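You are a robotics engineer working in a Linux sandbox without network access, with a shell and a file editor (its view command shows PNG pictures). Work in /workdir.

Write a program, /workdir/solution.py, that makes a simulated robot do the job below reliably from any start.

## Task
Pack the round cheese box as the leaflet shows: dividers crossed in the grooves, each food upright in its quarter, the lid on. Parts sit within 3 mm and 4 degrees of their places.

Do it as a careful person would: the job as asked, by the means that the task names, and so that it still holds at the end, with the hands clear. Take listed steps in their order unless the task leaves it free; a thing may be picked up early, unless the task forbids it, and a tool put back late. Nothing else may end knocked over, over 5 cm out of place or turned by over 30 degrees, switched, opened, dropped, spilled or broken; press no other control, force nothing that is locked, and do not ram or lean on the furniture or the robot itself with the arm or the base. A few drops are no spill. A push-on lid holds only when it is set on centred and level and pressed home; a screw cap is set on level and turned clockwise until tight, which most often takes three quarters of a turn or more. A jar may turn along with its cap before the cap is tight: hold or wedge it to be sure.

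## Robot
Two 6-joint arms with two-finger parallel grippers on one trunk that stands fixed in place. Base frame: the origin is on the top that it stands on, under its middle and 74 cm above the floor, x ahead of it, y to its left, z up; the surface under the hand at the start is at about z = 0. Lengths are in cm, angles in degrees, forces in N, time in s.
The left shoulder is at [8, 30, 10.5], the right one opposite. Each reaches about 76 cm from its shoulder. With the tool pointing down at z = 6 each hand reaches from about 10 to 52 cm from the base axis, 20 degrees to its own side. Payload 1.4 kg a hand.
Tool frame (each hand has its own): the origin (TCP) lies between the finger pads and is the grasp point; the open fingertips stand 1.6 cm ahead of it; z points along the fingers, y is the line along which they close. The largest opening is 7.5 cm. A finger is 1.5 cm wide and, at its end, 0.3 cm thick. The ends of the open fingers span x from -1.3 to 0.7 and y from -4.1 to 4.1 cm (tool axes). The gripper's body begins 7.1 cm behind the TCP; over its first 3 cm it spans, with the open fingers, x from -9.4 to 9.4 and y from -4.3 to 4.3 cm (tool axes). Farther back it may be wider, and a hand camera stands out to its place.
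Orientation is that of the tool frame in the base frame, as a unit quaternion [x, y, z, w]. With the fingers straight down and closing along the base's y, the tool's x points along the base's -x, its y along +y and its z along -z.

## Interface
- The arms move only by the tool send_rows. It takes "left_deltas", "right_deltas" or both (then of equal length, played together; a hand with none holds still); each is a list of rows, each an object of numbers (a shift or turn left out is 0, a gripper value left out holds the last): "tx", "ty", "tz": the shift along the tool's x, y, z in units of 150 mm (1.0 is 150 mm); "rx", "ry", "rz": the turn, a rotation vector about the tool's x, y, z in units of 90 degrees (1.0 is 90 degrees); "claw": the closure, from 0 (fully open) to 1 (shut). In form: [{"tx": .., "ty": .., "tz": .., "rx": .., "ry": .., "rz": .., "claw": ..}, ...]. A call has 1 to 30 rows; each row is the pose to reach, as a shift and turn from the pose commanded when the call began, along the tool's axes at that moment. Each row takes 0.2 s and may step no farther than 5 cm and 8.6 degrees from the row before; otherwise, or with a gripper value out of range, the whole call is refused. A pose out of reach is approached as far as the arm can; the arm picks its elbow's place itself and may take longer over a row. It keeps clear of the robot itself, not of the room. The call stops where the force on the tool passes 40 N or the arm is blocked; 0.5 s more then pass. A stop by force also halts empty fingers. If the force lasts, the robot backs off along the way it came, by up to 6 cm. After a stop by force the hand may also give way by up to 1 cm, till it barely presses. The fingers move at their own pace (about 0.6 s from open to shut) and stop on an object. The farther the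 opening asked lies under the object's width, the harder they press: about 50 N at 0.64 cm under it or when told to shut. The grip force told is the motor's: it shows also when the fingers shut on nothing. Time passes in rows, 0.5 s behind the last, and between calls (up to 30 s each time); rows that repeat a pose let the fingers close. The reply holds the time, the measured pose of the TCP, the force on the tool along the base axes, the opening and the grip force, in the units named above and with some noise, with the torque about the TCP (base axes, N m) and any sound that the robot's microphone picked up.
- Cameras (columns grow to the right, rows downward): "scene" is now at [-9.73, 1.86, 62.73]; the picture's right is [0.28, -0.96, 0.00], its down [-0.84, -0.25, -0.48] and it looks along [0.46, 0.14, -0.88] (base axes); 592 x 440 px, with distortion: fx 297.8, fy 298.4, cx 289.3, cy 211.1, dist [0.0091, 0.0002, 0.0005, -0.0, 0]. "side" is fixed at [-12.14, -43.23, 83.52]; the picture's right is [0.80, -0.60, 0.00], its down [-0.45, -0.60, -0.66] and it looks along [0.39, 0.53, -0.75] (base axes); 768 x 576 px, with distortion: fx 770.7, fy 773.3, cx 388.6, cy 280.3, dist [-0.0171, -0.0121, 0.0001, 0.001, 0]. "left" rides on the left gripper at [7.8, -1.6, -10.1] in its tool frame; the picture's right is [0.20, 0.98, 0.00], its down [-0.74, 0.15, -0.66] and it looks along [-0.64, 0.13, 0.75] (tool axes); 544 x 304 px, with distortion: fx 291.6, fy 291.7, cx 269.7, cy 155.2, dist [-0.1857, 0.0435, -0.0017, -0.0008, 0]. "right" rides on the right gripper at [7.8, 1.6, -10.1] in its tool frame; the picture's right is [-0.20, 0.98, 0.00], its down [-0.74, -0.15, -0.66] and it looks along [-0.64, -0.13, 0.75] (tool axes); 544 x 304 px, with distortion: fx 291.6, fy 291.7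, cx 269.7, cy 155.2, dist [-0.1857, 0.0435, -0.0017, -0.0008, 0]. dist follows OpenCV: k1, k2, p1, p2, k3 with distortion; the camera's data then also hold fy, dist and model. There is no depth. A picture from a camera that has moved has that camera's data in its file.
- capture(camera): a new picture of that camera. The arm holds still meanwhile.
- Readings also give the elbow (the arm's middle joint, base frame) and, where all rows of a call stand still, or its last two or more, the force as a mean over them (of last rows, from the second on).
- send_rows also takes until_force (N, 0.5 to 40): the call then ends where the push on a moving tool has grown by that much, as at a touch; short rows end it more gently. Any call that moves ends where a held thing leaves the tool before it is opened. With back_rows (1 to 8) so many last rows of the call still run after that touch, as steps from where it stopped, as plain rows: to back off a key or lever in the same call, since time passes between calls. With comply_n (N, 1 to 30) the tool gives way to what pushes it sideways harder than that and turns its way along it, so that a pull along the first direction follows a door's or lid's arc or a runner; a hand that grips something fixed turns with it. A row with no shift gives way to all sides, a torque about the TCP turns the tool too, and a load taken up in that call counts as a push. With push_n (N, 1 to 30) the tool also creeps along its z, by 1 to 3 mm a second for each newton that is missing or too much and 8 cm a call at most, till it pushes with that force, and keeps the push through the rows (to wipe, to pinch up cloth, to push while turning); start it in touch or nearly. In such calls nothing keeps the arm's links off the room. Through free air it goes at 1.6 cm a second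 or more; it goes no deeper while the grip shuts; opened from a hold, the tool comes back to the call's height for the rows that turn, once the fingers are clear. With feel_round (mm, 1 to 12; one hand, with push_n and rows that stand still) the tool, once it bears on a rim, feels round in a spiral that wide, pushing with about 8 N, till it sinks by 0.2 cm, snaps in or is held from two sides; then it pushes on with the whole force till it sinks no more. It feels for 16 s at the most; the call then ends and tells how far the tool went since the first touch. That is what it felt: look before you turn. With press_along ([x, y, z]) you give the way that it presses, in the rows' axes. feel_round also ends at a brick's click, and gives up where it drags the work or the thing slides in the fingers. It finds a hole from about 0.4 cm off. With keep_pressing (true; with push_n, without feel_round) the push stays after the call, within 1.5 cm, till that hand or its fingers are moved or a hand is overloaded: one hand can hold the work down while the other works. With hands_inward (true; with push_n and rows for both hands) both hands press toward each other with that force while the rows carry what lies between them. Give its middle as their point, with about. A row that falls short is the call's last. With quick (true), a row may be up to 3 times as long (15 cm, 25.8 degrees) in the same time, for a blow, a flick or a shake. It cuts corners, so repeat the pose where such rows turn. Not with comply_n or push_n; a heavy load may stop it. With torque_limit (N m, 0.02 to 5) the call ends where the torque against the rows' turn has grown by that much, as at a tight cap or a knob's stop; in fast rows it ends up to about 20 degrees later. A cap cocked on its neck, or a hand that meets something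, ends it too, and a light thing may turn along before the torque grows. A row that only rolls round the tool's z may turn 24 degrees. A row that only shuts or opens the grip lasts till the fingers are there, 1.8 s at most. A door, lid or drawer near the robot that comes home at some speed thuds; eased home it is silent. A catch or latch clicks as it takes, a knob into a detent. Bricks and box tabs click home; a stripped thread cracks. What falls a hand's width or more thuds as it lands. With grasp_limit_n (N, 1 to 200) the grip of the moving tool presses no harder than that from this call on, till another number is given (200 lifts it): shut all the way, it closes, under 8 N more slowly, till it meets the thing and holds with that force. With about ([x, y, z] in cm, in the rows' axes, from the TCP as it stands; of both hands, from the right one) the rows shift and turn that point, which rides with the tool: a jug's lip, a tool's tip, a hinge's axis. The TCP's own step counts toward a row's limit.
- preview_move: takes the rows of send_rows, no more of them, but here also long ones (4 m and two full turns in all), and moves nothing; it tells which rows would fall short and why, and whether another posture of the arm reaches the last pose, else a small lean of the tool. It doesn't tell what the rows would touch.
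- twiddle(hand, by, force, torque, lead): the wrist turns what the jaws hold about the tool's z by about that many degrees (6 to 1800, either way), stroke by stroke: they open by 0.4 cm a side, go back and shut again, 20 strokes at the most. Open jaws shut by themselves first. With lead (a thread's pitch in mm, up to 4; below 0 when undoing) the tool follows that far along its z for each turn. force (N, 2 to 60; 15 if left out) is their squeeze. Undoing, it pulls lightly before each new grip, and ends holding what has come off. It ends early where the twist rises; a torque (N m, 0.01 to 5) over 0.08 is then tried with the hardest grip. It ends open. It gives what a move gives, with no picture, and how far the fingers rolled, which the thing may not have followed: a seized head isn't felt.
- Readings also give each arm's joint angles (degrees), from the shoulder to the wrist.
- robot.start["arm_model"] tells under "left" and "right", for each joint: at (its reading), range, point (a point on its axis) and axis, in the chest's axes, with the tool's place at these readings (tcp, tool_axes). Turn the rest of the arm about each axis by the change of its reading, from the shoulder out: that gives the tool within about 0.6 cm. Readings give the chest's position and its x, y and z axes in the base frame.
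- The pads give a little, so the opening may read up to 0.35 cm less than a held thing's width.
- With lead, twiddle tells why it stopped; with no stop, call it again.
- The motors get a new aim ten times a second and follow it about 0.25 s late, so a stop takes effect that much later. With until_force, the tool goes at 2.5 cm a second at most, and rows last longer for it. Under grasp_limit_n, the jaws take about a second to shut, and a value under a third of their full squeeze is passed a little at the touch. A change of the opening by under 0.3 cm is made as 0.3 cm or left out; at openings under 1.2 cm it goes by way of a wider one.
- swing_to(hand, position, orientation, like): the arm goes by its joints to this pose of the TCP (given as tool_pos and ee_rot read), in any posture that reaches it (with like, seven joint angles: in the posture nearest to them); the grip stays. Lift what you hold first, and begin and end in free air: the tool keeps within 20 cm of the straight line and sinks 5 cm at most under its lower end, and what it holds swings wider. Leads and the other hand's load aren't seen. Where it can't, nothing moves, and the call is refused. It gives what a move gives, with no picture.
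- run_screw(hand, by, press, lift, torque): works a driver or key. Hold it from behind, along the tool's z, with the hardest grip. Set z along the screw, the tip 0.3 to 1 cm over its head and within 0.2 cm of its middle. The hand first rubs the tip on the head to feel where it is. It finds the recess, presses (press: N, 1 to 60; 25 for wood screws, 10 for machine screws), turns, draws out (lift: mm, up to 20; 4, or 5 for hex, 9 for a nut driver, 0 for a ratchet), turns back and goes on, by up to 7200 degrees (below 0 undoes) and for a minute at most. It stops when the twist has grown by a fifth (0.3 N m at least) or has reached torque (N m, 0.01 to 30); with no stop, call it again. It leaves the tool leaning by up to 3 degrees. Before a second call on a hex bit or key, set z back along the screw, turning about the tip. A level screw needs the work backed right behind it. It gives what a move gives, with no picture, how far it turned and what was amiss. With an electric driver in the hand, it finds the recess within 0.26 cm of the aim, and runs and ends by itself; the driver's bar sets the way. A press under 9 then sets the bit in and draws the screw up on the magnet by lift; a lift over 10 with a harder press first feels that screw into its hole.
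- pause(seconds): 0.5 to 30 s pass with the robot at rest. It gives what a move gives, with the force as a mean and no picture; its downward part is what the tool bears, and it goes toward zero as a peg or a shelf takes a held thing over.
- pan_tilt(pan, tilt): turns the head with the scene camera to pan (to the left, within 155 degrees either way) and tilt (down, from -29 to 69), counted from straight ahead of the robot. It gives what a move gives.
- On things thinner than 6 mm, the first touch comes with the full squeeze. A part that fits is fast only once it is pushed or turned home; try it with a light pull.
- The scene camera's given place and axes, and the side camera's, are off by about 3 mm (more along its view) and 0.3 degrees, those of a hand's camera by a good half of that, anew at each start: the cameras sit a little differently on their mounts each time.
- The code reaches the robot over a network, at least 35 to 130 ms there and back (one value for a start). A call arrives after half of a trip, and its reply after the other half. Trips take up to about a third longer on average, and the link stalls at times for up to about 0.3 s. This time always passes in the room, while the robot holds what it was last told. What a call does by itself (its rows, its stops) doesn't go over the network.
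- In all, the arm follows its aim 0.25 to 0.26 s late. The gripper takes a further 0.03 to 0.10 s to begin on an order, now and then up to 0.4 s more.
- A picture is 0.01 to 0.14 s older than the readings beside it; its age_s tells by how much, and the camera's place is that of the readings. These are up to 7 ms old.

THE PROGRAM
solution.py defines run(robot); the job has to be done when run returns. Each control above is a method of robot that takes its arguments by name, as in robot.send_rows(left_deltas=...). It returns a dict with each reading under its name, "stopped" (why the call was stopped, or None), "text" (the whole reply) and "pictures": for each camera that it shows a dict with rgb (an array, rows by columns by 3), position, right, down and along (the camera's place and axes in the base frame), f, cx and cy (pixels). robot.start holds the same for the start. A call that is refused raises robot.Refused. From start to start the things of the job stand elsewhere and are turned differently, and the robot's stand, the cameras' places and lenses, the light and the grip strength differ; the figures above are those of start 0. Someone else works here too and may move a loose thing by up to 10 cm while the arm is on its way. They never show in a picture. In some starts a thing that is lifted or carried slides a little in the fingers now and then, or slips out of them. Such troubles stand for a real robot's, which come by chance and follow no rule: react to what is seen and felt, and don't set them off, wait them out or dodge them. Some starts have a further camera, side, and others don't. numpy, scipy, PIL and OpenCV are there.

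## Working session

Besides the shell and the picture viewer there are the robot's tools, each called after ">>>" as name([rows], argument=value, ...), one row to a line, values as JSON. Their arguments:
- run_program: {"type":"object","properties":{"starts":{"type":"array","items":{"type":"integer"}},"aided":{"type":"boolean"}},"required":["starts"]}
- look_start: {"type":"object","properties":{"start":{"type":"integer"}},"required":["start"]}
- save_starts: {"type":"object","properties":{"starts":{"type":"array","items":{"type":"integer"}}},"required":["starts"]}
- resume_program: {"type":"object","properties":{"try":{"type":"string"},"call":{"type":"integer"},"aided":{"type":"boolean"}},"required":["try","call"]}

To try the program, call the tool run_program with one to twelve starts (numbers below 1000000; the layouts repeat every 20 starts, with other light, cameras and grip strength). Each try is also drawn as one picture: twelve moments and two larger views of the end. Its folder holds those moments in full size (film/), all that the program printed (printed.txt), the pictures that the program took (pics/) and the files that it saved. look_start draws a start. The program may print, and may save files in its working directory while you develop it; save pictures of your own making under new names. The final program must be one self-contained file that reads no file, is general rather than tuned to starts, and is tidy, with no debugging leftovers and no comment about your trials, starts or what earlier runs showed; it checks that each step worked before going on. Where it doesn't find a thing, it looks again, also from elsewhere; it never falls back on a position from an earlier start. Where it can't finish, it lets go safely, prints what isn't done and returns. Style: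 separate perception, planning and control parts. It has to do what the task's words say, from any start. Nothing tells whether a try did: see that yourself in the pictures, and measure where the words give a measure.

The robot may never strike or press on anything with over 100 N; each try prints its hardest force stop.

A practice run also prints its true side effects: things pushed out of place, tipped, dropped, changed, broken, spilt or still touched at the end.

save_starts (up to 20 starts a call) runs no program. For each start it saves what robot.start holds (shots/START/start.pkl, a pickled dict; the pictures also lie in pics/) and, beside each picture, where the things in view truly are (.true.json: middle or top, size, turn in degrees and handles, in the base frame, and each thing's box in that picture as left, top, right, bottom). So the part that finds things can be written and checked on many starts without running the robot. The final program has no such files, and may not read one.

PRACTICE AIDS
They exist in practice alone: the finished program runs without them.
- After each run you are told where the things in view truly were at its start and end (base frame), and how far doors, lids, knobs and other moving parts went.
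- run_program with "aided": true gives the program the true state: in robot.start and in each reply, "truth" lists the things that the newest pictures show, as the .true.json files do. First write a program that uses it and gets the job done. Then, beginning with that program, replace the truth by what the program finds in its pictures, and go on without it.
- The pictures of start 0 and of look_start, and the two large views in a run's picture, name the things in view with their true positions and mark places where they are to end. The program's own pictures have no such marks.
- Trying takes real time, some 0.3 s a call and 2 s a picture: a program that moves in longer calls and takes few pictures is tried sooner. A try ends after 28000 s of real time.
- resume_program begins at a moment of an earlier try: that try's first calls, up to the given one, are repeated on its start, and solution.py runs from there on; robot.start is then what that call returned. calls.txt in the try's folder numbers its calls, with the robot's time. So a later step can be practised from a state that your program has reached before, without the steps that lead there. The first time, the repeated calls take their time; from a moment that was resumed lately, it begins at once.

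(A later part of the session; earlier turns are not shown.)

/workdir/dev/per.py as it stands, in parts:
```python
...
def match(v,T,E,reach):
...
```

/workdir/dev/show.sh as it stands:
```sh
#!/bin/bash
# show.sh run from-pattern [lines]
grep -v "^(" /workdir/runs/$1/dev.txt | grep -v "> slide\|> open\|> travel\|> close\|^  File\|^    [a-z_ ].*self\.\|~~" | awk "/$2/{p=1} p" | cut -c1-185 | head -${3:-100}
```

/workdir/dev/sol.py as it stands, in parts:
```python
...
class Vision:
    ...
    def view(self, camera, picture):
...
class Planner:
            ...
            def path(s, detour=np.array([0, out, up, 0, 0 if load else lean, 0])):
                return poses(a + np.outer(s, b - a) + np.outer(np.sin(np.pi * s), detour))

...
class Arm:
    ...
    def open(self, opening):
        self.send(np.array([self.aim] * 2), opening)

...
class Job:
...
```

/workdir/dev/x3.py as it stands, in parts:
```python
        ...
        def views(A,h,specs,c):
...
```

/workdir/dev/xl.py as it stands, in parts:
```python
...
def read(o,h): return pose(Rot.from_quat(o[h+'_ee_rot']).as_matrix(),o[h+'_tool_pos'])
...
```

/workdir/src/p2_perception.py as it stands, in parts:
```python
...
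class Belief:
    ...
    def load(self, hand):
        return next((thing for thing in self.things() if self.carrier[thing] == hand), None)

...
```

>>> run_program(starts=[104,105,102,108,109,110,113,115], aided=true)

```text
start 104: the program ran to its end; ended at 370 s after 137 calls; force stops 0; side effects: none; picture: runs/016_start104/film.png
truly, at the start (base frame, cm): round cheese box middle [27.4, 16.6, 2.8], turned -97.0 degrees; notched divider middle [34.2, -12.2, 2.6], turned -93.0 degrees; notched divider middle [38.7, -12.4, 2.6], turned -93.0 degrees; waxed cheddar truckle middle [17.7, -16.4, 2.3], turned -93.0 degrees; cracker stack middle [18.2, -6.5, 2.5], turned -93.0 degrees; herb goat cheese middle [26.4, -16.9, 2.2], turned -93.0 degrees; fig chutney jar middle [26.9, -6.9, 2.6], turned -93.0 degrees; round box lid middle [28.0, 41.8, 2.4], turned -89.0 degrees; lid tray middle [28.0, 41.8, 0.6], turned -89.0 degrees; picnic cheese box leaflet middle [55.9, 14.3, 13.3], turned -92.0 degrees; picnic tray middle [27.5, -11.9, 1.0], turned -93.0 degrees
truly, at the end (base frame, cm): round cheese box middle [27.4, 16.6, 2.8], turned -97.0 degrees; notched divider middle [35.8, -12.3, 2.2], turned -93.0 degrees; notched divider middle [38.3, -12.3, 2.6], turned -93.0 degrees; waxed cheddar truckle middle [17.4, -16.4, 2.3], turned -93.0 degrees; cracker stack middle [17.9, -6.4, 2.5], turned -93.0 degrees; herb goat cheese middle [26.1, -16.8, 2.2], turned -93.0 degrees; fig chutney jar middle [26.6, -6.8, 2.6], turned -93.0 degrees; round box lid middle [28.0, 41.8, 2.4], turned -89.0 degrees; picnic tray middle [27.0, -11.9, 1.0], turned -93.0 degrees; green napkin middle [17.9, 84.6, 2.0], its own corners [[8.5,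 80.9, 0.1], [13.8, 91.7, 0.1], [15.7, 88.2, 2.9], [27.3, 74.1, 0.1]], 25% lying open; picnic cheese box leaflet middle [55.9, 14.3, 13.3], turned -92.0 degrees
Setback: the divider with its notch up slipped out
Setback: the fingers did not get hold of the divider with its notch up
Setback: the fingers did not get hold of the divider with its notch up
Setback: the fingers did not get hold of the divider with its notch up
Setback: no hand can get at the divider with its notch up
Setback: the fingers did not get hold of the divider with its notch up
Setback: the fingers did not get hold of the divider with its notch up
 t370 cpu90 pics50 calls137

start 105: the program ran to its end; ended at 328 s after 108 calls; force stops 0; side effects: none; picture: runs/016_start105/film.png
truly, at the start (base frame, cm): round cheese box middle [33.3, 9.4, 2.8], turned -100.0 degrees; notched divider middle [40.2, -14.5, 2.6], turned -85.0 degrees; notched divider middle [44.6, -14.1, 2.6], turned -85.0 degrees; waxed cheddar truckle middle [24.4, -20.8, 2.3], turned -85.0 degrees; cracker stack middle [23.6, -10.8, 2.5], turned -85.0 degrees; herb goat cheese middle [33.1, -20.1, 2.2], turned -85.0 degrees; fig chutney jar middle [32.3, -10.1, 2.6], turned -85.0 degrees; round box lid middle [33.3, 36.2, 2.4], turned -95.0 degrees; lid tray middle [33.3, 36.2, 0.6], turned -95.0 degrees; picnic tray middle [33.5, -15.0, 1.0], turned -85.0 degrees; picnic cheese box leaflet middle [61.9, 10.2, 13.3], turned -91.0 degrees
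truly, at the end (base frame, cm): round cheese box middle [33.3, 9.4, 2.8], turned -100.0 degrees; notched divider middle [41.0, -14.4, 2.2], turned -86.0 degrees; notched divider middle [43.7, -14.2, 2.6], turned -86.0 degrees; waxed cheddar truckle middle [23.6, -20.8, 2.3], turned -86.0 degrees; cracker stack middle [22.9, -10.8, 2.5], turned -86.0 degrees; herb goat cheese middle [32.4, -20.1, 2.2], turned -86.0 degrees; fig chutney jar middle [31.6, -10.1, 2.6], turned -86.0 degrees; round box lid middle [33.3, 36.2, 2.4], turned -95.0 degrees; picnic tray middle [32.6, -15.1, 1.0], turned -86.0 degrees; picnic cheese box leaflet middle [61.9, 10.2, 13.3], turned -91.0 degrees; green napkin middle [22.9, 79.6, 2.0], its own corners [[13.5, 75.9, 0.1], [18.8, 86.7, 0.1], [20.7, 83.2, 2.9], [32.3, 69.1, 0.1]], 25% lying open
Setback: the divider with its notch up slipped out
Setback: the fingers did not get hold of the divider with its notch up
Setback: no hand can get at the divider with its notch up
Setback: no hand can get at the divider with its notch up
Setback: no hand can get at the divider with its notch up
Setback: no hand can get at the divider with its notch up
Setback: no hand can get at the divider with its notch up
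 t327 cpu92 pics44 calls108

start 102: the program ran to its end; ended at 434 s after 171 calls; force stops 0; side effects: none; picture: runs/016_start102/film.png
truly, at the start (base frame, cm): round cheese box middle [27.7, 15.6, 2.8], turned -87.0 degrees; notched divider middle [35.5, -12.6, 2.6], turned -89.0 degrees; notched divider middle [40.0, -12.5, 2.6], turned -89.0 degrees; waxed cheddar truckle middle [19.4, -17.8, 2.3], turned -89.0 degrees; cracker stack middle [19.3, -7.8, 2.5], turned -89.0 degrees; herb goat cheese middle [28.1, -17.7, 2.2], turned -89.0 degrees; fig chutney jar middle [28.0, -7.7, 2.6], turned -89.0 degrees; round box lid middle [28.6, 40.5, 2.4], turned -93.0 degrees; lid tray middle [28.6, 40.5, 0.6], turned -93.0 degrees; picnic cheese box leaflet middle [54.8, 13.1, 13.3], turned -91.0 degrees; picnic tray middle [28.8, -12.6, 1.0], turned -89.0 degrees
truly, at the end (base frame, cm): round cheese box middle [27.7, 15.6, 2.8], turned -87.0 degrees; notched divider middle [36.5, -12.7, 2.2], turned -90.0 degrees; notched divider middle [38.9, -13.4, 2.6], turned -90.0 degrees; waxed cheddar truckle middle [18.2, -17.9, 2.3], turned -90.0 degrees; cracker stack middle [18.3, -7.9, 2.5], turned -90.0 degrees; herb goat cheese middle [26.9, -18.0, 2.2], turned -90.0 degrees; fig chutney jar middle [26.9, -8.0, 2.6], turned -90.0 degrees; round box lid middle [28.6, 40.5, 2.4], turned -93.0 degrees; picnic tray middle [27.6, -13.0, 1.0], turned -90.0 degrees; green napkin middle [17.9, 84.6, 2.0], its own corners [[8.5, 80.9, 0.1], [13.8, 91.7, 0.1], [15.7, 88.2, 2.9], [27.3, 74.1, 0.1]], 25% lying open; picnic cheese box leaflet middle [54.8, 13.1, 13.3], turned -91.0 degrees
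Setback: the divider with its notch up slipped out
Setback: the fingers did not get hold of the divider with its notch up
Setback: the fingers did not get hold of the divider with its notch up
Setback: the fingers did not get hold of the divider with its notch up
Setback: the divider with its notch up slipped out
Setback: the fingers did not get hold of the divider with its notch up
Setback: the fingers did not get hold of the divider with its notch up
 t434 cpu95 pics60 calls171

start 108: the program ran to its end; ended at 493 s after 188 calls; force stops 0; side effects: none; picture: runs/016_start108/film.png
truly, at the start (base frame, cm): round cheese box middle [30.8, 10.0, 2.8], turned -81.0 degrees; notched divider middle [39.5, -17.8, 2.6], turned -92.0 degrees; notched divider middle [44.0, -18.0, 2.6], turned -92.0 degrees; waxed cheddar truckle middle [23.1, -22.1, 2.3], turned -92.0 degrees; cracker stack middle [23.5, -12.1, 2.5], turned -92.0 degrees; herb goat cheese middle [31.8, -22.5, 2.2], turned -92.0 degrees; fig chutney jar middle [32.2, -12.5, 2.6], turned -92.0 degrees; round box lid middle [33.3, 36.3, 2.4], turned -100.0 degrees; lid tray middle [33.3, 36.3, 0.6], turned -100.0 degrees; picnic tray middle [32.8, -17.5, 1.0], turned -92.0 degrees; picnic cheese box leaflet middle [60.4, 10.6, 13.3], turned -87.0 degrees
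truly, at the end (base frame, cm): round cheese box middle [26.2, 3.3, 2.8], turned -77.0 degrees; notched divider middle [26.5, 3.3, 5.9], turned -79.0 degrees; notched divider middle [47.8, -17.6, 1.0], turned -92.0 degrees; waxed cheddar truckle middle [23.3, -22.1, 2.3], turned -92.0 degrees; cracker stack middle [23.7, -12.1, 2.5], turned -92.0 degrees; herb goat cheese middle [32.0, -22.4, 2.2], turned -92.0 degrees; fig chutney jar middle [32.4, -12.5, 2.6], turned -92.0 degrees; round box lid middle [33.3, 36.3, 2.4], turned -100.0 degrees; picnic tray middle [33.0, -17.5, 1.0], turned -92.0 degrees; green napkin middle [22.9, 79.6, 2.0], its own corners [[13.5, 75.9, 0.1], [18.8, 86.7, 0.1], [20.7, 83.2, 2.9], [32.3, 69.1, 0.1]], 25% lying open; picnic cheese box leaflet middle [60.4, 10.6, 13.3], turned -87.0 degrees; lid tray middle [33.3, 36.3, 0.6], turned -100.0 degrees
Setback: the divider with its notch up slipped out
Setback: the divider with its notch down slipped out
Setback: there is no clear route for the left hand
Setback: the divider with its notch down is not where it was expected
Setback: there is no clear route for the left hand
Setback: the divider with its notch down is not where it was expected
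Setback: the divider with its notch down slipped out
A 0.01/0.03/0.1 t492 cpu77 pics63 calls188

start 109: the program ran to its end; ended at 188 s after 80 calls; force stops 0; side effects: picnic divider0 is still touched; picture: runs/016_start109/film.png
truly, at the start (base frame, cm): round cheese box middle [31.6, 11.7, 2.8], turned -99.0 degrees; notched divider middle [40.0, -18.6, 2.6], turned -99.0 degrees; notched divider middle [44.5, -19.2, 2.6], turned -99.0 degrees; waxed cheddar truckle middle [23.3, -21.1, 2.3], turned -99.0 degrees; cracker stack middle [24.7, -11.2, 2.5], turned -99.0 degrees; herb goat cheese middle [31.9, -22.4, 2.2], turned -99.0 degrees; fig chutney jar middle [33.3, -12.5, 2.6], turned -99.0 degrees; round box lid middle [33.9, 35.0, 2.4], turned -89.0 degrees; lid tray middle [33.9, 35.0, 0.6], turned -89.0 degrees; picnic tray middle [33.4, -17.6, 1.0], turned -99.0 degrees; picnic cheese box leaflet middle [59.1, 10.0, 13.3], turned -90.0 degrees
truly, at the end (base frame, cm): round cheese box middle [31.6, 11.7, 2.8], turned -99.0 degrees; notched divider middle [36.4, 1.2, 7.2], turned -138.0 degrees; notched divider middle [44.5, -19.2, 2.6], turned -98.0 degrees; waxed cheddar truckle middle [23.3, -21.1, 2.3], turned -99.0 degrees; cracker stack middle [24.7, -11.2, 2.5], turned -99.0 degrees; herb goat cheese middle [31.9, -22.4, 2.2], turned -99.0 degrees; fig chutney jar middle [33.4, -12.5, 2.6], turned -99.0 degrees; round box lid middle [33.9, 35.0, 2.4], turned -89.0 degrees; picnic tray middle [33.4, -17.6, 1.0], turned -99.0 degrees; picnic cheese box leaflet middle [59.1, 10.0, 13.3], turned -90.0 degrees; lid tray middle [33.9, 35.0, 0.6], turned -89.0 degrees
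Setback: the divider with its notch up slipped out
Setback: no hand can get at the divider with its notch up
Setback: there is no clear route for the left hand
Setback: there is no clear route for the left hand
Setback: there is no clear route for the left hand
Setback: there is no clear route for the left hand
Setback: there is no clear route for the left hand
 t185 cpu34 pics29 calls80

start 110: the program ran to its end; ended at 424 s after 174 calls; force stops 0; side effects: none; picture: runs/016_start110/film.png
truly, at the start (base frame, cm): round cheese box middle [30.4, 10.7, 2.8], turned -68.0 degrees; notched divider middle [39.8, -17.1, 2.6], turned -97.0 degrees; notched divider middle [44.2, -17.7, 2.6], turned -97.0 degrees; waxed cheddar truckle middle [23.1, -20.1, 2.3], turned -97.0 degrees; cracker stack middle [24.3, -10.2, 2.5], turned -97.0 degrees; herb goat cheese middle [31.7, -21.2, 2.2], turned -97.0 degrees; fig chutney jar middle [32.9, -11.3, 2.6], turned -97.0 degrees; round box lid middle [34.3, 36.8, 2.4], turned -93.0 degrees; lid tray middle [34.3, 36.8, 0.6], turned -93.0 degrees; picnic tray middle [33.1, -16.3, 1.0], turned -97.0 degrees; picnic cheese box leaflet middle [60.9, 9.7, 13.3], turned -88.0 degrees
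truly, at the end (base frame, cm): round cheese box middle [29.9, 10.5, 2.8], turned -67.0 degrees; notched divider middle [29.7, 10.3, 5.1], turned -60.0 degrees; notched divider middle [47.8, -17.8, 1.0], turned -97.0 degrees; waxed cheddar truckle middle [23.1, -20.1, 2.3], turned -97.0 degrees; cracker stack middle [24.3, -10.2, 2.5], turned -97.0 degrees; herb goat cheese middle [31.6, -21.2, 2.2], turned -98.0 degrees; fig chutney jar middle [32.8, -11.2, 2.6], turned -97.0 degrees; round box lid middle [34.3, 36.8, 2.4], turned -93.0 degrees; picnic tray middle [33.2, -16.3, 1.0], turned -97.0 degrees; picnic cheese box leaflet middle [60.9, 9.7, 13.3], turned -88.0 degrees; green napkin middle [22.9, 79.6, 2.0], its own corners [[13.5, 75.9, 0.1], [18.8, 86.7, 0.1], [20.7, 83.2, 2.9], [32.3, 69.1, 0.1]], 25% lying open
Setback: the divider with its notch up slipped out
Setback: the divider with its notch down slipped out
Setback: no hand can get at the divider with its notch down
Setback: the divider with its notch down is not where it was expected
Setback: the divider with its notch down slipped out
Setback: no hand can get at the divider with its notch down
Setback: no hand can get at the divider with its notch down
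A 0.02/0.04/0.1 t424 cpu78 pics66 calls174

start 113: the program ran to its end; ended at 357 s after 145 calls; force stops 0; side effects: none; picture: runs/016_start113/film.png
truly, at the start (base frame, cm): round cheese box middle [22.2, 20.4, 2.8], turned -84.0 degrees; notched divider middle [29.2, -7.4, 2.6], turned -105.0 degrees; notched divider middle [33.6, -8.5, 2.6], turned -105.0 degrees; waxed cheddar truckle middle [12.3, -8.1, 2.3], turned -105.0 degrees; cracker stack middle [14.8, 1.6, 2.5], turned -105.0 degrees; herb goat cheese middle [20.7, -10.3, 2.2], turned -105.0 degrees; fig chutney jar middle [23.2, -0.6, 2.6], turned -105.0 degrees; round box lid middle [24.1, 46.4, 2.4], turned -87.0 degrees; picnic cheese box leaflet middle [50.5, 20.1, 13.3], turned -92.0 degrees; lid tray middle [24.1, 46.4, 0.6], turned -87.0 degrees; picnic tray middle [22.7, -5.7, 1.0], turned -105.0 degrees
truly, at the end (base frame, cm): round cheese box middle [22.2, 20.4, 2.8], turned -84.0 degrees; notched divider middle [22.2, 20.4, 2.7], turned -84.0 degrees; notched divider middle [37.4, -9.1, 0.9], turned -105.0 degrees; waxed cheddar truckle middle [12.3, -8.1, 2.3], turned -105.0 degrees; cracker stack middle [14.8, 1.6, 2.5], turned -105.0 degrees; herb goat cheese middle [20.7, -10.3, 2.2], turned -105.0 degrees; fig chutney jar middle [23.2, -0.6, 2.6], turned -105.0 degrees; round box lid middle [24.1, 46.4, 2.4], turned -87.0 degrees; picnic tray middle [22.7, -5.7, 1.0], turned -105.0 degrees; picnic cheese box leaflet middle [50.5, 20.1, 13.3], turned -92.0 degrees
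Setback: the divider with its notch up slipped out
Setback: the divider with its notch up slipped out
Setback: no hand can get at the divider with its notch up
Setback: no hand can get at the divider with its notch up
Setback: the divider with its notch down is not where it was expected
Setback: the divider with its notch down is not where it was expected
Setback: the divider with its notch down is not where it was expected
A 0.01/0.04/0.1 t357 cpu64 pics56 calls145

start 115: the program ran to its end; ended at 412 s after 201 calls; force stops 0; side effects: picnic divider1 is still touched; picture: runs/016_start115/film.png
truly, at the start (base frame, cm): round cheese box middle [33.4, 11.7, 2.8], turned -100.0 degrees; notched divider middle [40.5, -14.5, 2.6], turned -90.0 degrees; notched divider middle [45.0, -14.5, 2.6], turned -90.0 degrees; waxed cheddar truckle middle [24.3, -19.6, 2.3], turned -90.0 degrees; cracker stack middle [24.3, -9.6, 2.5], turned -90.0 degrees; herb goat cheese middle [33.0, -19.6, 2.2], turned -90.0 degrees; fig chutney jar middle [33.0, -9.6, 2.6], turned -90.0 degrees; round box lid middle [33.4, 36.6, 2.4], turned -95.0 degrees; lid tray middle [33.4, 36.6, 0.6], turned -95.0 degrees; picnic tray middle [33.8, -14.6, 1.0], turned -90.0 degrees; picnic cheese box leaflet middle [60.7, 10.5, 13.3], turned -86.0 degrees
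truly, at the end (base frame, cm): round cheese box middle [33.4, 11.7, 2.8], turned -100.0 degrees; notched divider middle [33.4, 11.8, 2.7], turned -100.0 degrees; notched divider middle [45.6, -14.5, 7.9], turned -82.0 degrees; waxed cheddar truckle middle [28.1, -19.5, 2.3], turned -89.0 degrees; cracker stack middle [27.9, -9.5, 2.5], turned -89.0 degrees; herb goat cheese middle [36.9, -19.4, 2.2], turned -89.0 degrees; fig chutney jar middle [36.4, -9.3, 2.6], turned -89.0 degrees; round box lid middle [33.4, 36.6, 2.4], turned -95.0 degrees; picnic tray middle [37.5, -14.3, 1.0], turned -89.0 degrees; picnic cheese box leaflet middle [60.7, 10.5, 13.3], turned -86.0 degrees; green napkin middle [22.9, 79.6, 2.0], its own corners [[13.5, 75.9, 0.1], [18.8, 86.7, 0.1], [20.7, 83.2, 2.9], [32.3, 69.1, 0.1]], 25% lying open
Setback: the divider with its notch up slipped out
Setback: the divider with its notch up slipped out
Setback: the divider with its notch down slipped out
Setback: the left hand was stopped: stopped in row 1 (left hand): the held thing left the tool; the commanded pose is now the measured one
Setback: the divider with its notch down slipped out
Setback: there is no clear route for the right hand
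Setback: there is no clear route for the right hand
A 0.04/-0.12/0.4 t412 cpu79 pics71 calls201
```

```bash
cd /workdir/dev; ls ../runs/016*/ep*.pkl; cat > epv.py <<'E'
import pickle,glob,cv2,numpy as np,sys
ims=[]
for f in sorted(glob.glob('/workdir/runs/%s*/ep*.pkl'%sys.argv[1])):
    ep=pickle.load(open(f,'rb'));v=ep['views'];c=ep.get('true')
    t=[x for x in v[0][3] if x['name'].startswith('notched') and np.allclose(x['centre'],c)] if c is not None else []
    print(f[14:],ep['part'],len(v),t and (t[0]['centre'],t[0]['yaw'],t[0]['tilt']),ep['first'].round(1))
    im=v[min(len(v)-1,int(sys.argv[2]))][1]['rgb'][::-1,::-1,::-1].copy();im=cv2.resize(im,(544,304))
    cv2.putText(im,f[18:],(3,16),0,.55,(0,255,255),1);ims.append(im)
while len(ims)%4: ims.append(ims[0]*0)
cv2.imwrite('m0.png',cv2.resize(np.vstack([np.hstack(ims[i:i+4]) for i in range(0,len(ims),4)]),None,fx=.9,fy=.9,interpolation=cv2.INTER_AREA))
E
python epv.py 016 2
```

```text
../runs/016_start102/ep1.pkl
../runs/016_start102/ep2.pkl
../runs/016_start104/ep1.pkl
../runs/016_start105/ep1.pkl
../runs/016_start108/ep1.pkl
../runs/016_start108/ep2.pkl
../runs/016_start109/ep1.pkl
../runs/016_start110/ep1.pkl
../runs/016_start110/ep2.pkl
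../runs/016_start110/ep3.pkl
../runs/016_start113/ep1.pkl
../runs/016_start113/ep2.pkl
../runs/016_start115/ep1.pkl
../runs/016_start115/ep2.pkl
../runs/016_start115/ep3.pkl
../runs/016_start115/ep4.pkl
016_start102/ep1.pkl 0 6 ([37.6, -12.3, 2.2], -89.0, 90) [ 40.  -12.6   1.7]
016_start102/ep2.pkl 0 6 ([36.5, -12.7, 2.2], -90.0, 90) [ 36.7 -12.8   2.4]
016_start104/ep1.pkl 0 6 ([36.3, -12.4, 2.2], -93.0, 90) [ 36.6 -12.4   2.6]
016_start105/ep1.pkl 0 6 ([42.3, -14.3, 2.2], -85.0, 90) [ 43.3 -13.7   2.2]
016_start108/ep1.pkl 0 6 ([36.8, -17.6, 1.5], -92.0, 114) [ 37.1 -17.6   1.2]
016_start108/ep2.pkl 1 6 ([47.8, -17.6, 1.0], -92.0, 68) [27.2  4.9  1.1]
016_start109/ep1.pkl 0 6 ([36.7, 0.7, 0.2], -138.0, 90) [35.8  0.8  2. ]
016_start110/ep1.pkl 0 6 ([36.5, -17.4, 0.6], -97.0, 90) [ 35.5 -16.5   2.2]
016_start110/ep2.pkl 1 6 ([47.8, -17.8, 1.0], -97.0, 68) [ 46.2 -17.1   2.4]
016_start110/ep3.pkl 1 6 ([47.8, -17.8, 1.0], -97.0, 68) [ 46.  -17.1   2.5]
016_start113/ep1.pkl 0 6 ([31.3, -7.7, 2.2], -105.0, 90) [31.3 -7.6  2.6]
016_start113/ep2.pkl 0 6 ([37.4, -9.1, 0.9], -105.0, 70) [31.3 -7.6  2.5]
016_start115/ep1.pkl 0 6 ([41.2, -14.1, 2.5], -110.0, 25) [ 41.5 -14.2   2.4]
016_start115/ep2.pkl 0 6 ([40.0, -13.8, 2.2], -114.0, 41) [ 46.  -14.5   2. ]
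016_start115/ep3.pkl 1 6 ([45.2, -14.2, 3.6], -87.0, 172) [ 45.7 -14.2   3.3]
016_start115/ep4.pkl 1 6 ([45.9, -14.5, 2.2], -82.0, 90) [ 46.4 -14.4   2.2]
```

View /workdir/dev/m0.png

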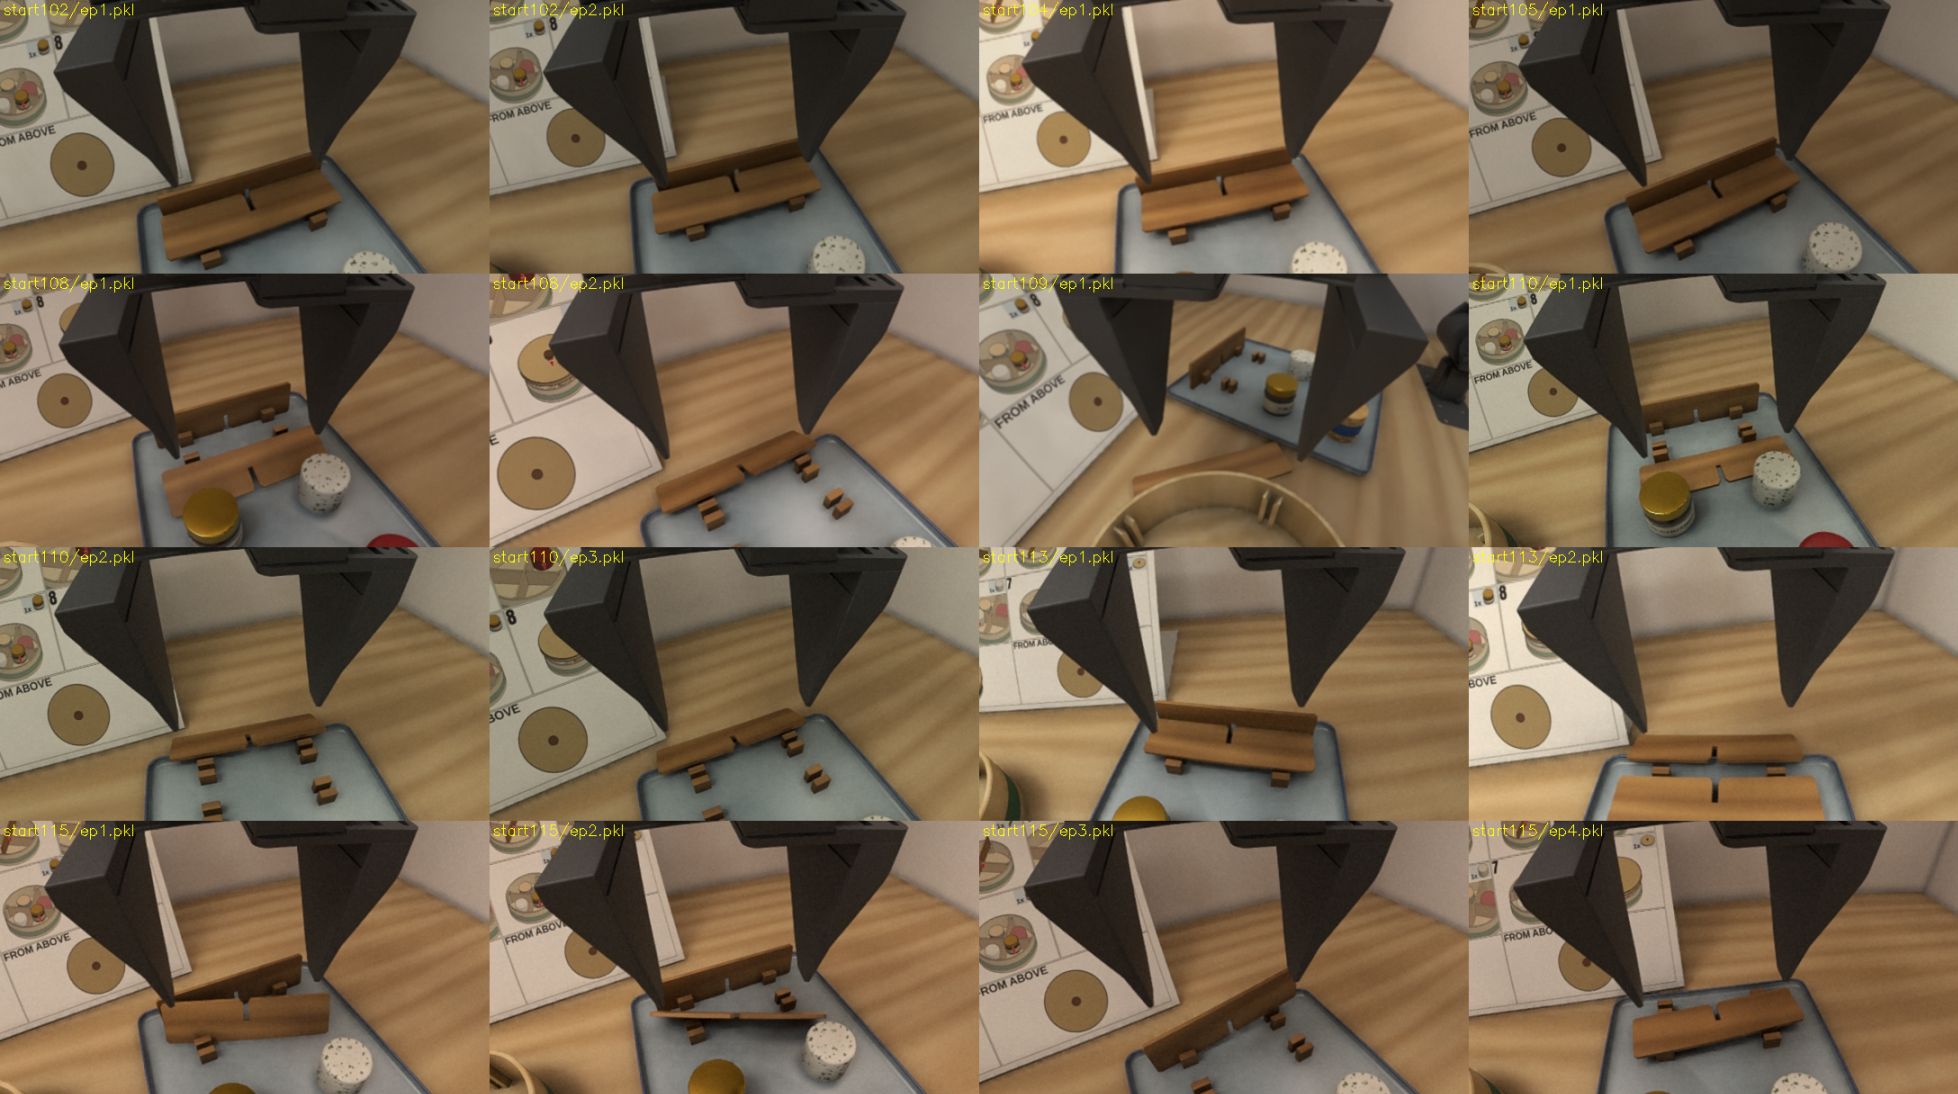

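```bash
cd /workdir/runs; for r in 00[6-9]* 01[0-6]*; do python3 - "$r" <<'E'
import sys,re,os
r=sys.argv[1]
if not os.path.exists(r+'/dev.txt'): sys.exit()
L=open(r+'/dev.txt').read().split('\n');out=[]
for i,l in enumerate(L):
    if 'SETBACK' in l and ('slipped' in l or 'left the tool' in l) and not any('SABOTAGE' in x for x in L[max(0,i-6):i]):
        ctx=[x.strip() for x in L[:i] if re.match(r'\s*> (pack|pick|place_\w+|carry|line_up|pass_on|set_aside|slide|travel|settle|push)',x)]
        pk=[c for c in ctx if c.startswith('> pack')][-1]
        t=[x for x in L[:i] if re.match(r'\s*#\d+ t',x)][-1].split()
        out.append('%s|%s|%s %s'%(pk[7:],' '.join(c.split()[1] for c in ctx[-3:]),t[0],t[1]))
print(r,out)
E
done
```

```text
006_start12 []
007_start12 []
008_start12 []
009_start12 []
011_start21 []
011_start25 ['jar|slide settle slide|#221 t500']
011_start32 []
012_start40 []
012_start42 ['lid|travel slide travel|#229 t525']
012_start43 ['lid|settle slide slide|#257 t502']
012_start44 []
012_start46 []
012_start47 []
012_start48 []
012_start49 []
012_start50 []
012_start51 []
012_start53 []
012_start54 []
013_start40 []
013_start43 []
013_start47 []
013_start53 []
014_start60 []
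014_start63 []
014_start67 []
015_start61 []
015_start62 []
015_start64 []
015_start65 []
015_start66 ['lid|place_lid carry travel|#272 t604']
015_start67 []
016_start102 []
016_start104 []
016_start105 []
016_start108 []
016_start109 []
016_start110 []
016_start113 []
016_start115 ['B|slide slide slide|#154 t302']
```

```bash
cd /workdir/runs; for x in 011_start25:221 012_start42:229 012_start43:257 015_start66:272 016_start115:154; do r=${x%:*}; c=${x#*:}; echo == $r; grep -B16 -A2 " #$c t" $r/dev.txt | grep "#[0-9]* t\|obs [Bl]\|obs jar\|SETB\|close" | cut -c1-200; done; grep -h "slip\|Setback" 012*/printed.txt 011*/printed.txt | sort | uniq -c
```

```text
== 011_start25
     obs jar ok n86 q0.93 c0.95 off [-0.19 -0.04 0.09] [0.0 0.0 0.0] est [19.40 2.49 2.56] tilt0.1 err [0.03 0.03 -0.04] tilt0
    #216 t492 r 4 rows  0.2293333333333334 rd [31.27 -9.95 7.64]y35.2 p28.4 r0.2 F [3 4 1] w 5.7 0.1  
     obs lid FAIL n114 q0.34 c0.60 off [0.01 0.01 0.00] [0.0 0.0 -0.0] est [-26.44 -4.82 2.40] tilt0.2 err [-0.06 -0.08 0.00] tilt0
     obs jar ok n101 q0.94 c0.93 off [-0.12 -0.01 0.04] [0.0 -0.1 0.0] est [19.40 2.49 2.56] tilt0.1 err [0.03 0.03 -0.04] tilt0
    #218 t494 r 6 rows   rd [31.24 -9.85 5.23]y35.3 p28.1 r0.3 F [-0 -1 2] w 5.7 0.0  
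   > close 12
    #219 t497 r 7 rows {'grasp_limit_n': 12} 1.0 rd [31.23 -9.81 5.06]y35.6 p28.0 r0.2 F [0 0 1] w 4.1 13.1  
    #220 t498 r 1 rows   rd [31.23 -9.81 5.06]y35.6 p28.0 r0.2 F [0 1 0] w 4.1 13.7  
    #221 t500 r 8 rows   rd [31.32 -9.89 11.77]y35.5 p28.2 r0.4 F [1 2 0] w 2.6 0.0 stopped in row 8 (right hand): the held thing left the tool; the commanded pose is now the measured one 
    SETBACK the right hand was stopped: stopped in row 8 (right hand): the held thing left the tool; the commanded pose is now the measured one
== 012_start42
    #223 t507 l 30 rows   rd [32.89 49.19 12.83]y35.9 p20.1 r0.3 F [4 5 2] w 2.44 31.5  
    #224 t513 l 30 rows   rd [27.31 15.70 11.10]y-29.8 p20.2 r0.6 F [2 0 -0] w 2.44 31.9  
     obs lid ok n210 q0.89 c0.71 off [-0.15 0.01 -0.25] [0.0 3.0 -0.0] est [-0.21 -0.06 8.52] tilt3.3 err [-0.10 -0.24 0.12] tilt3
   SETBACK the box is not where it was expected
   #227 t516 l 3 rows   rd [27.26 15.86 12.07]y-29.9 p20.0 r0.7 F [0 -0 0] w 2.44 32.1  
   #228 t522 l 30 rows   rd [31.65 50.80 13.47]y39.3 p20.2 r0.3 F [-3 -3 -3] w 2.37 34.3  
   #229 t525 l 30 rows   rd [24.44 60.00 13.99]y57.9 p20.6 r0.2 F [0 0 -0] w 0.0 46.1 stopped in row 6 (left hand): the held thing left the tool; the commanded pose is now the measured one 
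   SETBACK the left hand was stopped: stopped in row 6 (left hand): the held thing left the tool; the commanded pose is now the measured one
== 012_start43
    #251 t494 l 4 rows  0.3946666666666666 rd [32.75 34.47 6.25]y4.5 p18.1 r-1.8 F [3 2 2] w 4.97 0.1  
     obs lid ok n207 q0.84 c0.88 off [0.00 -0.20 0.09] [0.1 -0.1 -0.0] est [-24.65 -0.32 2.40] tilt0.2 err [-0.14 -0.10 0.00] tilt0
    #253 t496 l 6 rows   rd [32.82 34.59 4.03]y4.6 p18.5 r-1.6 F [-0 -0 1] w 4.68 0.1  
     #254 t497 l 2 rows   rd [32.78 34.60 3.94]y4.6 p18.5 r-1.6 F [1 -0 1] w 4.68 0.0  
   > close 40
    #255 t500 l 7 rows {'grasp_limit_n': 40} 1.0 rd [32.76 34.55 3.92]y4.3 p18.5 r-1.5 F [0 0 1] w 2.46 35.0  
    #256 t501 l 1 rows   rd [32.76 34.55 3.92]y4.3 p18.5 r-1.5 F [-1 0 1] w 2.46 34.8  
    #257 t502 l 8 rows   rd [32.70 34.53 10.22]y4.4 p18.5 r-1.5 F [0 1 -1] w 0.62 0.0 stopped in row 7 (left hand): the held thing left the tool; the commanded pose is now the measured one 
    SETBACK the left hand was stopped: stopped in row 7 (left hand): the held thing left the tool; the commanded pose is now the measured one
== 015_start66
     #267 t595 l 7 rows   rd [32.69 34.35 4.47]y9.5 p22.5 r-0.8 F [-1 0 0] w 4.46 0.1  
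    > close 2.54 40
     #268 t598 l 7 rows {'grasp_limit_n': 40} 1.0 rd [32.53 34.30 4.21]y9.6 p21.9 r-1.0 F [-1 -0 -0] w 2.48 34.8  
     #269 t598 l 1 rows   rd [32.53 34.30 4.21]y9.6 p21.9 r-1.0 F [-1 0 -0] w 2.48 35.3  
   #270 t601 l 8 rows   rd [32.27 34.26 10.58]y9.6 p21.2 r-1.0 F [-0 0 -2] w 2.48 35.1  
    obs lid ok n203 q0.80 c0.62 off [-0.07 0.04 0.06] [0.3 0.3 -0.0] est [-24.58 2.40 8.77] tilt0.9 err [-0.02 -0.29 0.06] tilt1
     #272 t604 l 18 rows   rd [34.15 22.97 11.07]y-11.5 p22.4 r-1.5 F [-0 -0 -1] w 0.0 46.3 stopped in row 9 (left hand): the held thing left the tool; the commanded pose is now the measured one 
     SETBACK the left hand was stopped: stopped in row 9 (left hand): the held thing left the tool; the commanded pose is now the measured one
== 016_start115
     #147 t294 l 7 rows   rd [48.88 -10.08 3.73]y-99.2 p16.7 r39.3 F [-6 2 7] w 1.76 10.0  
      #148 t295 l 3 rows   rd [48.84 -10.06 3.69]y-99.2 p16.7 r39.2 F [-3 -0 9] w 1.76 9.1  
      #149 t296 l 3 rows   rd [48.84 -10.07 3.41]y-99.3 p17.0 r39.4 F [-6 4 9] w 1.76 12.2  
      #150 t298 l 2 rows   rd [48.82 -10.06 3.38]y-99.3 p16.9 r39.3 F [-5 2 10] w 1.76 11.6  
      #151 t298 l 2 rows   rd [49.03 -9.72 2.89]y-98.9 p16.3 r38.7 F [-4 2 11] w 1.8 13.0  
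      #152 t300 l 3 rows   rd [49.32 -9.70 2.69]y-98.7 p16.6 r39.0 F [-0 -0 9] w 1.69 6.6  
      #153 t301 l 2 rows   rd [49.37 -9.94 2.12]y-98.6 p16.7 r39.1 F [0 -1 7] w 1.62 2.3  
      #154 t302 l 2 rows   rd [49.41 -10.20 2.14]y-98.9 p17.1 r39.4 F [1 1 -0] w 1.58 0.7 stopped in row 1 (left hand): the held thing left the tool; the commanded pose is now the measured one 
      SETBACK the left hand was stopped: stopped in row 1 (left hand): the held thing left the tool; the commanded pose is now the measured one
     22 Setback: the box is not where it was expected
      1 Setback: the divider with its notch down did not go home
      1 Setback: the divider with its notch up did not go home
      9 Setback: the jar is not where it was expected
      3 Setback: the left hand was stopped: out of reach
      1 Setback: the left hand was stopped: stopped in row 6 (left hand): the held thing left the tool; the commanded pose is now the measured one
      1 Setback: the left hand was stopped: stopped in row 7 (left hand): the held thing left the tool; the commanded pose is now the measured one
      2 Setback: the right hand was stopped: out of reach
      1 Setback: the right hand was stopped: stopped in row 8 (right hand): the held thing left the tool; the commanded pose is now the measured one
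     15 Setback: there is no clear route for the left hand
```

```bash
cd /workdir/dev
cat > eps.py <<'E'
import pickle,glob,numpy as np,sol,cv2
from sol import *
np.set_printoptions(precision=2,suppress=True,linewidth=200)
def load(f):
    ep=pickle.load(open(f,'rb'));b=ep['belief']
    class R: start=b['start']
    job=Job(R);B=job.belief;N={t.name:t for t in (job.box,job.leaflet,*job.parts)}
    g=lambda k:N.get(k,k) if isinstance(k,str) else k
    B.slots={g(k):v for k,v in b['slots'].items()};B.carrier={g(k):g(v) for k,v in b['carrier'].items()};B.anchor={g(k):v for k,v in b['anchor'].items()}
    B.dropped_at={g(k):v for k,v in b['dropped'].items()};job.box.filled=b['filled'];job.box.grooves_known=True;job.vision.trays=b['trays']
    part=job.parts[ep['part']];job.origins[part]=b['origin'];views=[]
    for c,p,st,tr in ep['views']:
        B.mean,B.cov,B.reading,B.opening,B.head=pickle.loads(st)
        views.append(job.vision.view(c,p));views[-1].rgb=p['rgb']
    return job,part,views,ep
def files(p='016'): return sorted(glob.glob('/workdir/runs/%s*/ep*.pkl'%p))
E
for r in 102 104 105 109; do echo == $r; ./show.sh 016_start$r "SABOTAGE" 400 | grep "SABO\|SETB\|> take\|DISC\|> close" -A0 | grep -v "^--" | head -14 | cut -c1-150; done
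```

```text
== 102
  SABOTAGE A 3
  SETBACK the divider with its notch up slipped out
    DISCOVER A [40.02 -12.60 1.73][-1.00 0.07 0.05] est [28.71 10.90 1.68] tilt86.9 yaw-6.3 err [0.17 4.50 -7.68] tilt5
      DISCOVER A False False
      DISCOVER A [37.82 -12.50 2.19][-1.00 -0.02 0.10] est [28.49 8.69 2.16] tilt84.5 yaw-1.7 err [-0.05 2.33 -7.21] tilt5
   > take A right [-2.14 1.34 2.20]y5.0 p0.0 r-90.0  5.582378193124824
    SETBACK the fingers did not get hold of the divider with its notch up
    DISCOVER A [38.12 -12.44 2.20][-1.00 0.00 0.00] est [28.44 9.00 2.18] tilt90.0 yaw-2.8 err [-0.10 2.63 -7.19] tilt5
      DISCOVER A False False
      DISCOVER A [37.81 -12.46 2.25][-1.00 -0.01 0.09] est [28.44 8.69 2.23] tilt84.8 yaw-1.9 err [-0.10 2.33 -7.15] tilt5
   > take A right [-1.44 1.34 2.20]y5.0 p0.0 r-90.0  5.506585582601819
    SETBACK the fingers did not get hold of the divider with its notch up
    DISCOVER A [40.07 -12.57 1.90][-0.99 0.06 -0.13] est [28.64 10.92 1.88] tilt97.3 yaw-6.6 err [0.10 4.56 -7.50] tilt5
      DISCOVER A [41.01 -11.21 1.29][-0.11 0.00 0.99] est [27.32 11.88 1.27] tilt6.2 yaw-1.8 err [-1.22 5.53 -8.10] tilt5
== 104
  SABOTAGE A 0
  SETBACK the divider with its notch up slipped out
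    DISCOVER A [36.59 -12.38 2.63][-0.99 0.05 0.12] est [27.67 12.32 2.61] tilt83.1 yaw4.3 err [-0.20 2.28 -6.47] tilt1
      DISCOVER A False False
      DISCOVER A [36.81 -12.50 2.25][-1.00 0.03 0.09] est [27.78 12.57 2.25] tilt84.7 yaw5.1 err [-0.10 2.55 -6.84] tilt1
   > take A right [-2.14 1.34 2.20]y5.0 p0.0 r-90.0  5.491296264519948
    SETBACK the fingers did not get hold of the divider with its notch up
    DISCOVER A [39.79 -13.09 0.60][-1.00 0.10 0.00] est [27.99 15.60 0.60] tilt90.0 yaw1.6 err [0.11 5.59 -8.49] tilt1
      DISCOVER A False False
      DISCOVER A False False
      DISCOVER A [36.40 -12.14 1.76][1.00 -0.06 0.02] est [27.47 12.12 1.77] tilt89.1 yaw-176.2 err [-0.41 2.12 -7.33] tilt1
   > take A right [1.16 1.34 2.20]y5.0 p0.0 r-90.0  5.84535893519814
    SETBACK the fingers did not get hold of the divider with its notch up
    DISCOVER A [38.42 -12.49 2.20][-1.00 0.09 0.00] est [27.57 14.18 2.21] tilt90.0 yaw2.0 err [-0.31 4.17 -6.89] tilt1
== 105
  SABOTAGE A 0
  SETBACK the divider with its notch up slipped out
    DISCOVER A [43.35 -13.65 2.20][-1.00 -0.09 0.00] est [21.67 13.43 2.18] tilt89.9 yaw15.2 err [-0.64 2.48 -7.00] tilt1
      DISCOVER A False False
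      DISCOVER A [43.09 -13.70 2.16][-0.99 -0.09 0.10] est [21.74 13.17 2.15] tilt84.5 yaw15.4 err [-0.58 2.25 -7.04] tilt1
   > take A right [-2.14 1.34 2.20]y5.0 p0.0 r-90.0  5.584803782734214
    SETBACK the fingers did not get hold of the divider with its notch up
    DISCOVER A [43.67 -13.65 2.20][-1.00 -0.02 0.00] est [21.60 13.72 2.20] tilt90.0 yaw11.5 err [-0.73 2.81 -6.99] tilt1
      DISCOVER A False False
      DISCOVER A [41.75 -13.79 2.22][-0.99 -0.08 0.10] est [22.07 11.87 2.22] tilt84.3 yaw14.5 err [-0.26 0.96 -6.97] tilt1
   SETBACK no hand can get at the divider with its notch up
    DISCOVER A [43.68 -13.64 2.20][-1.00 -0.03 0.00] est [21.59 13.75 2.20] tilt90.0 yaw11.8 err [-0.74 2.85 -6.99] tilt1
      DISCOVER A False False
      DISCOVER A False False
== 109
  SABOTAGE A 4
  SETBACK the divider with its notch up slipped out
    DISCOVER A [35.80 0.80 1.97][-0.67 0.75 -0.00] est [10.11 5.63 1.99] tilt90.1 yaw-39.0 err [2.05 1.70 -7.12] tilt1
      DISCOVER A [37.04 0.66 0.02][-0.68 0.73 0.07] est [10.06 6.92 0.04] tilt86.2 yaw-38.2 err [1.99 2.98 -9.07] tilt1
   SETBACK no hand can get at the divider with its notch up
    DISCOVER A [36.73 0.67 0.42][-0.67 0.75 -0.00] est [10.10 6.62 0.45] tilt90.0 yaw-39.1 err [2.03 2.68 -8.66] tilt1
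      DISCOVER A [36.95 0.71 0.22][-0.67 0.75 -0.00] est [10.01 6.84 0.24] tilt90.1 yaw-39.1 err [1.95 2.90 -8.87] tilt1
   > take A left [2.14 1.34 2.20]y-5.0 p-0.0 r-90.0  7.549561112628242
    SETBACK there is no clear route for the left hand
    SETBACK there is no clear route for the left hand
    SETBACK there is no clear route for the left hand
    SETBACK there is no clear route for the left hand
    SETBACK there is no clear route for the left hand
```

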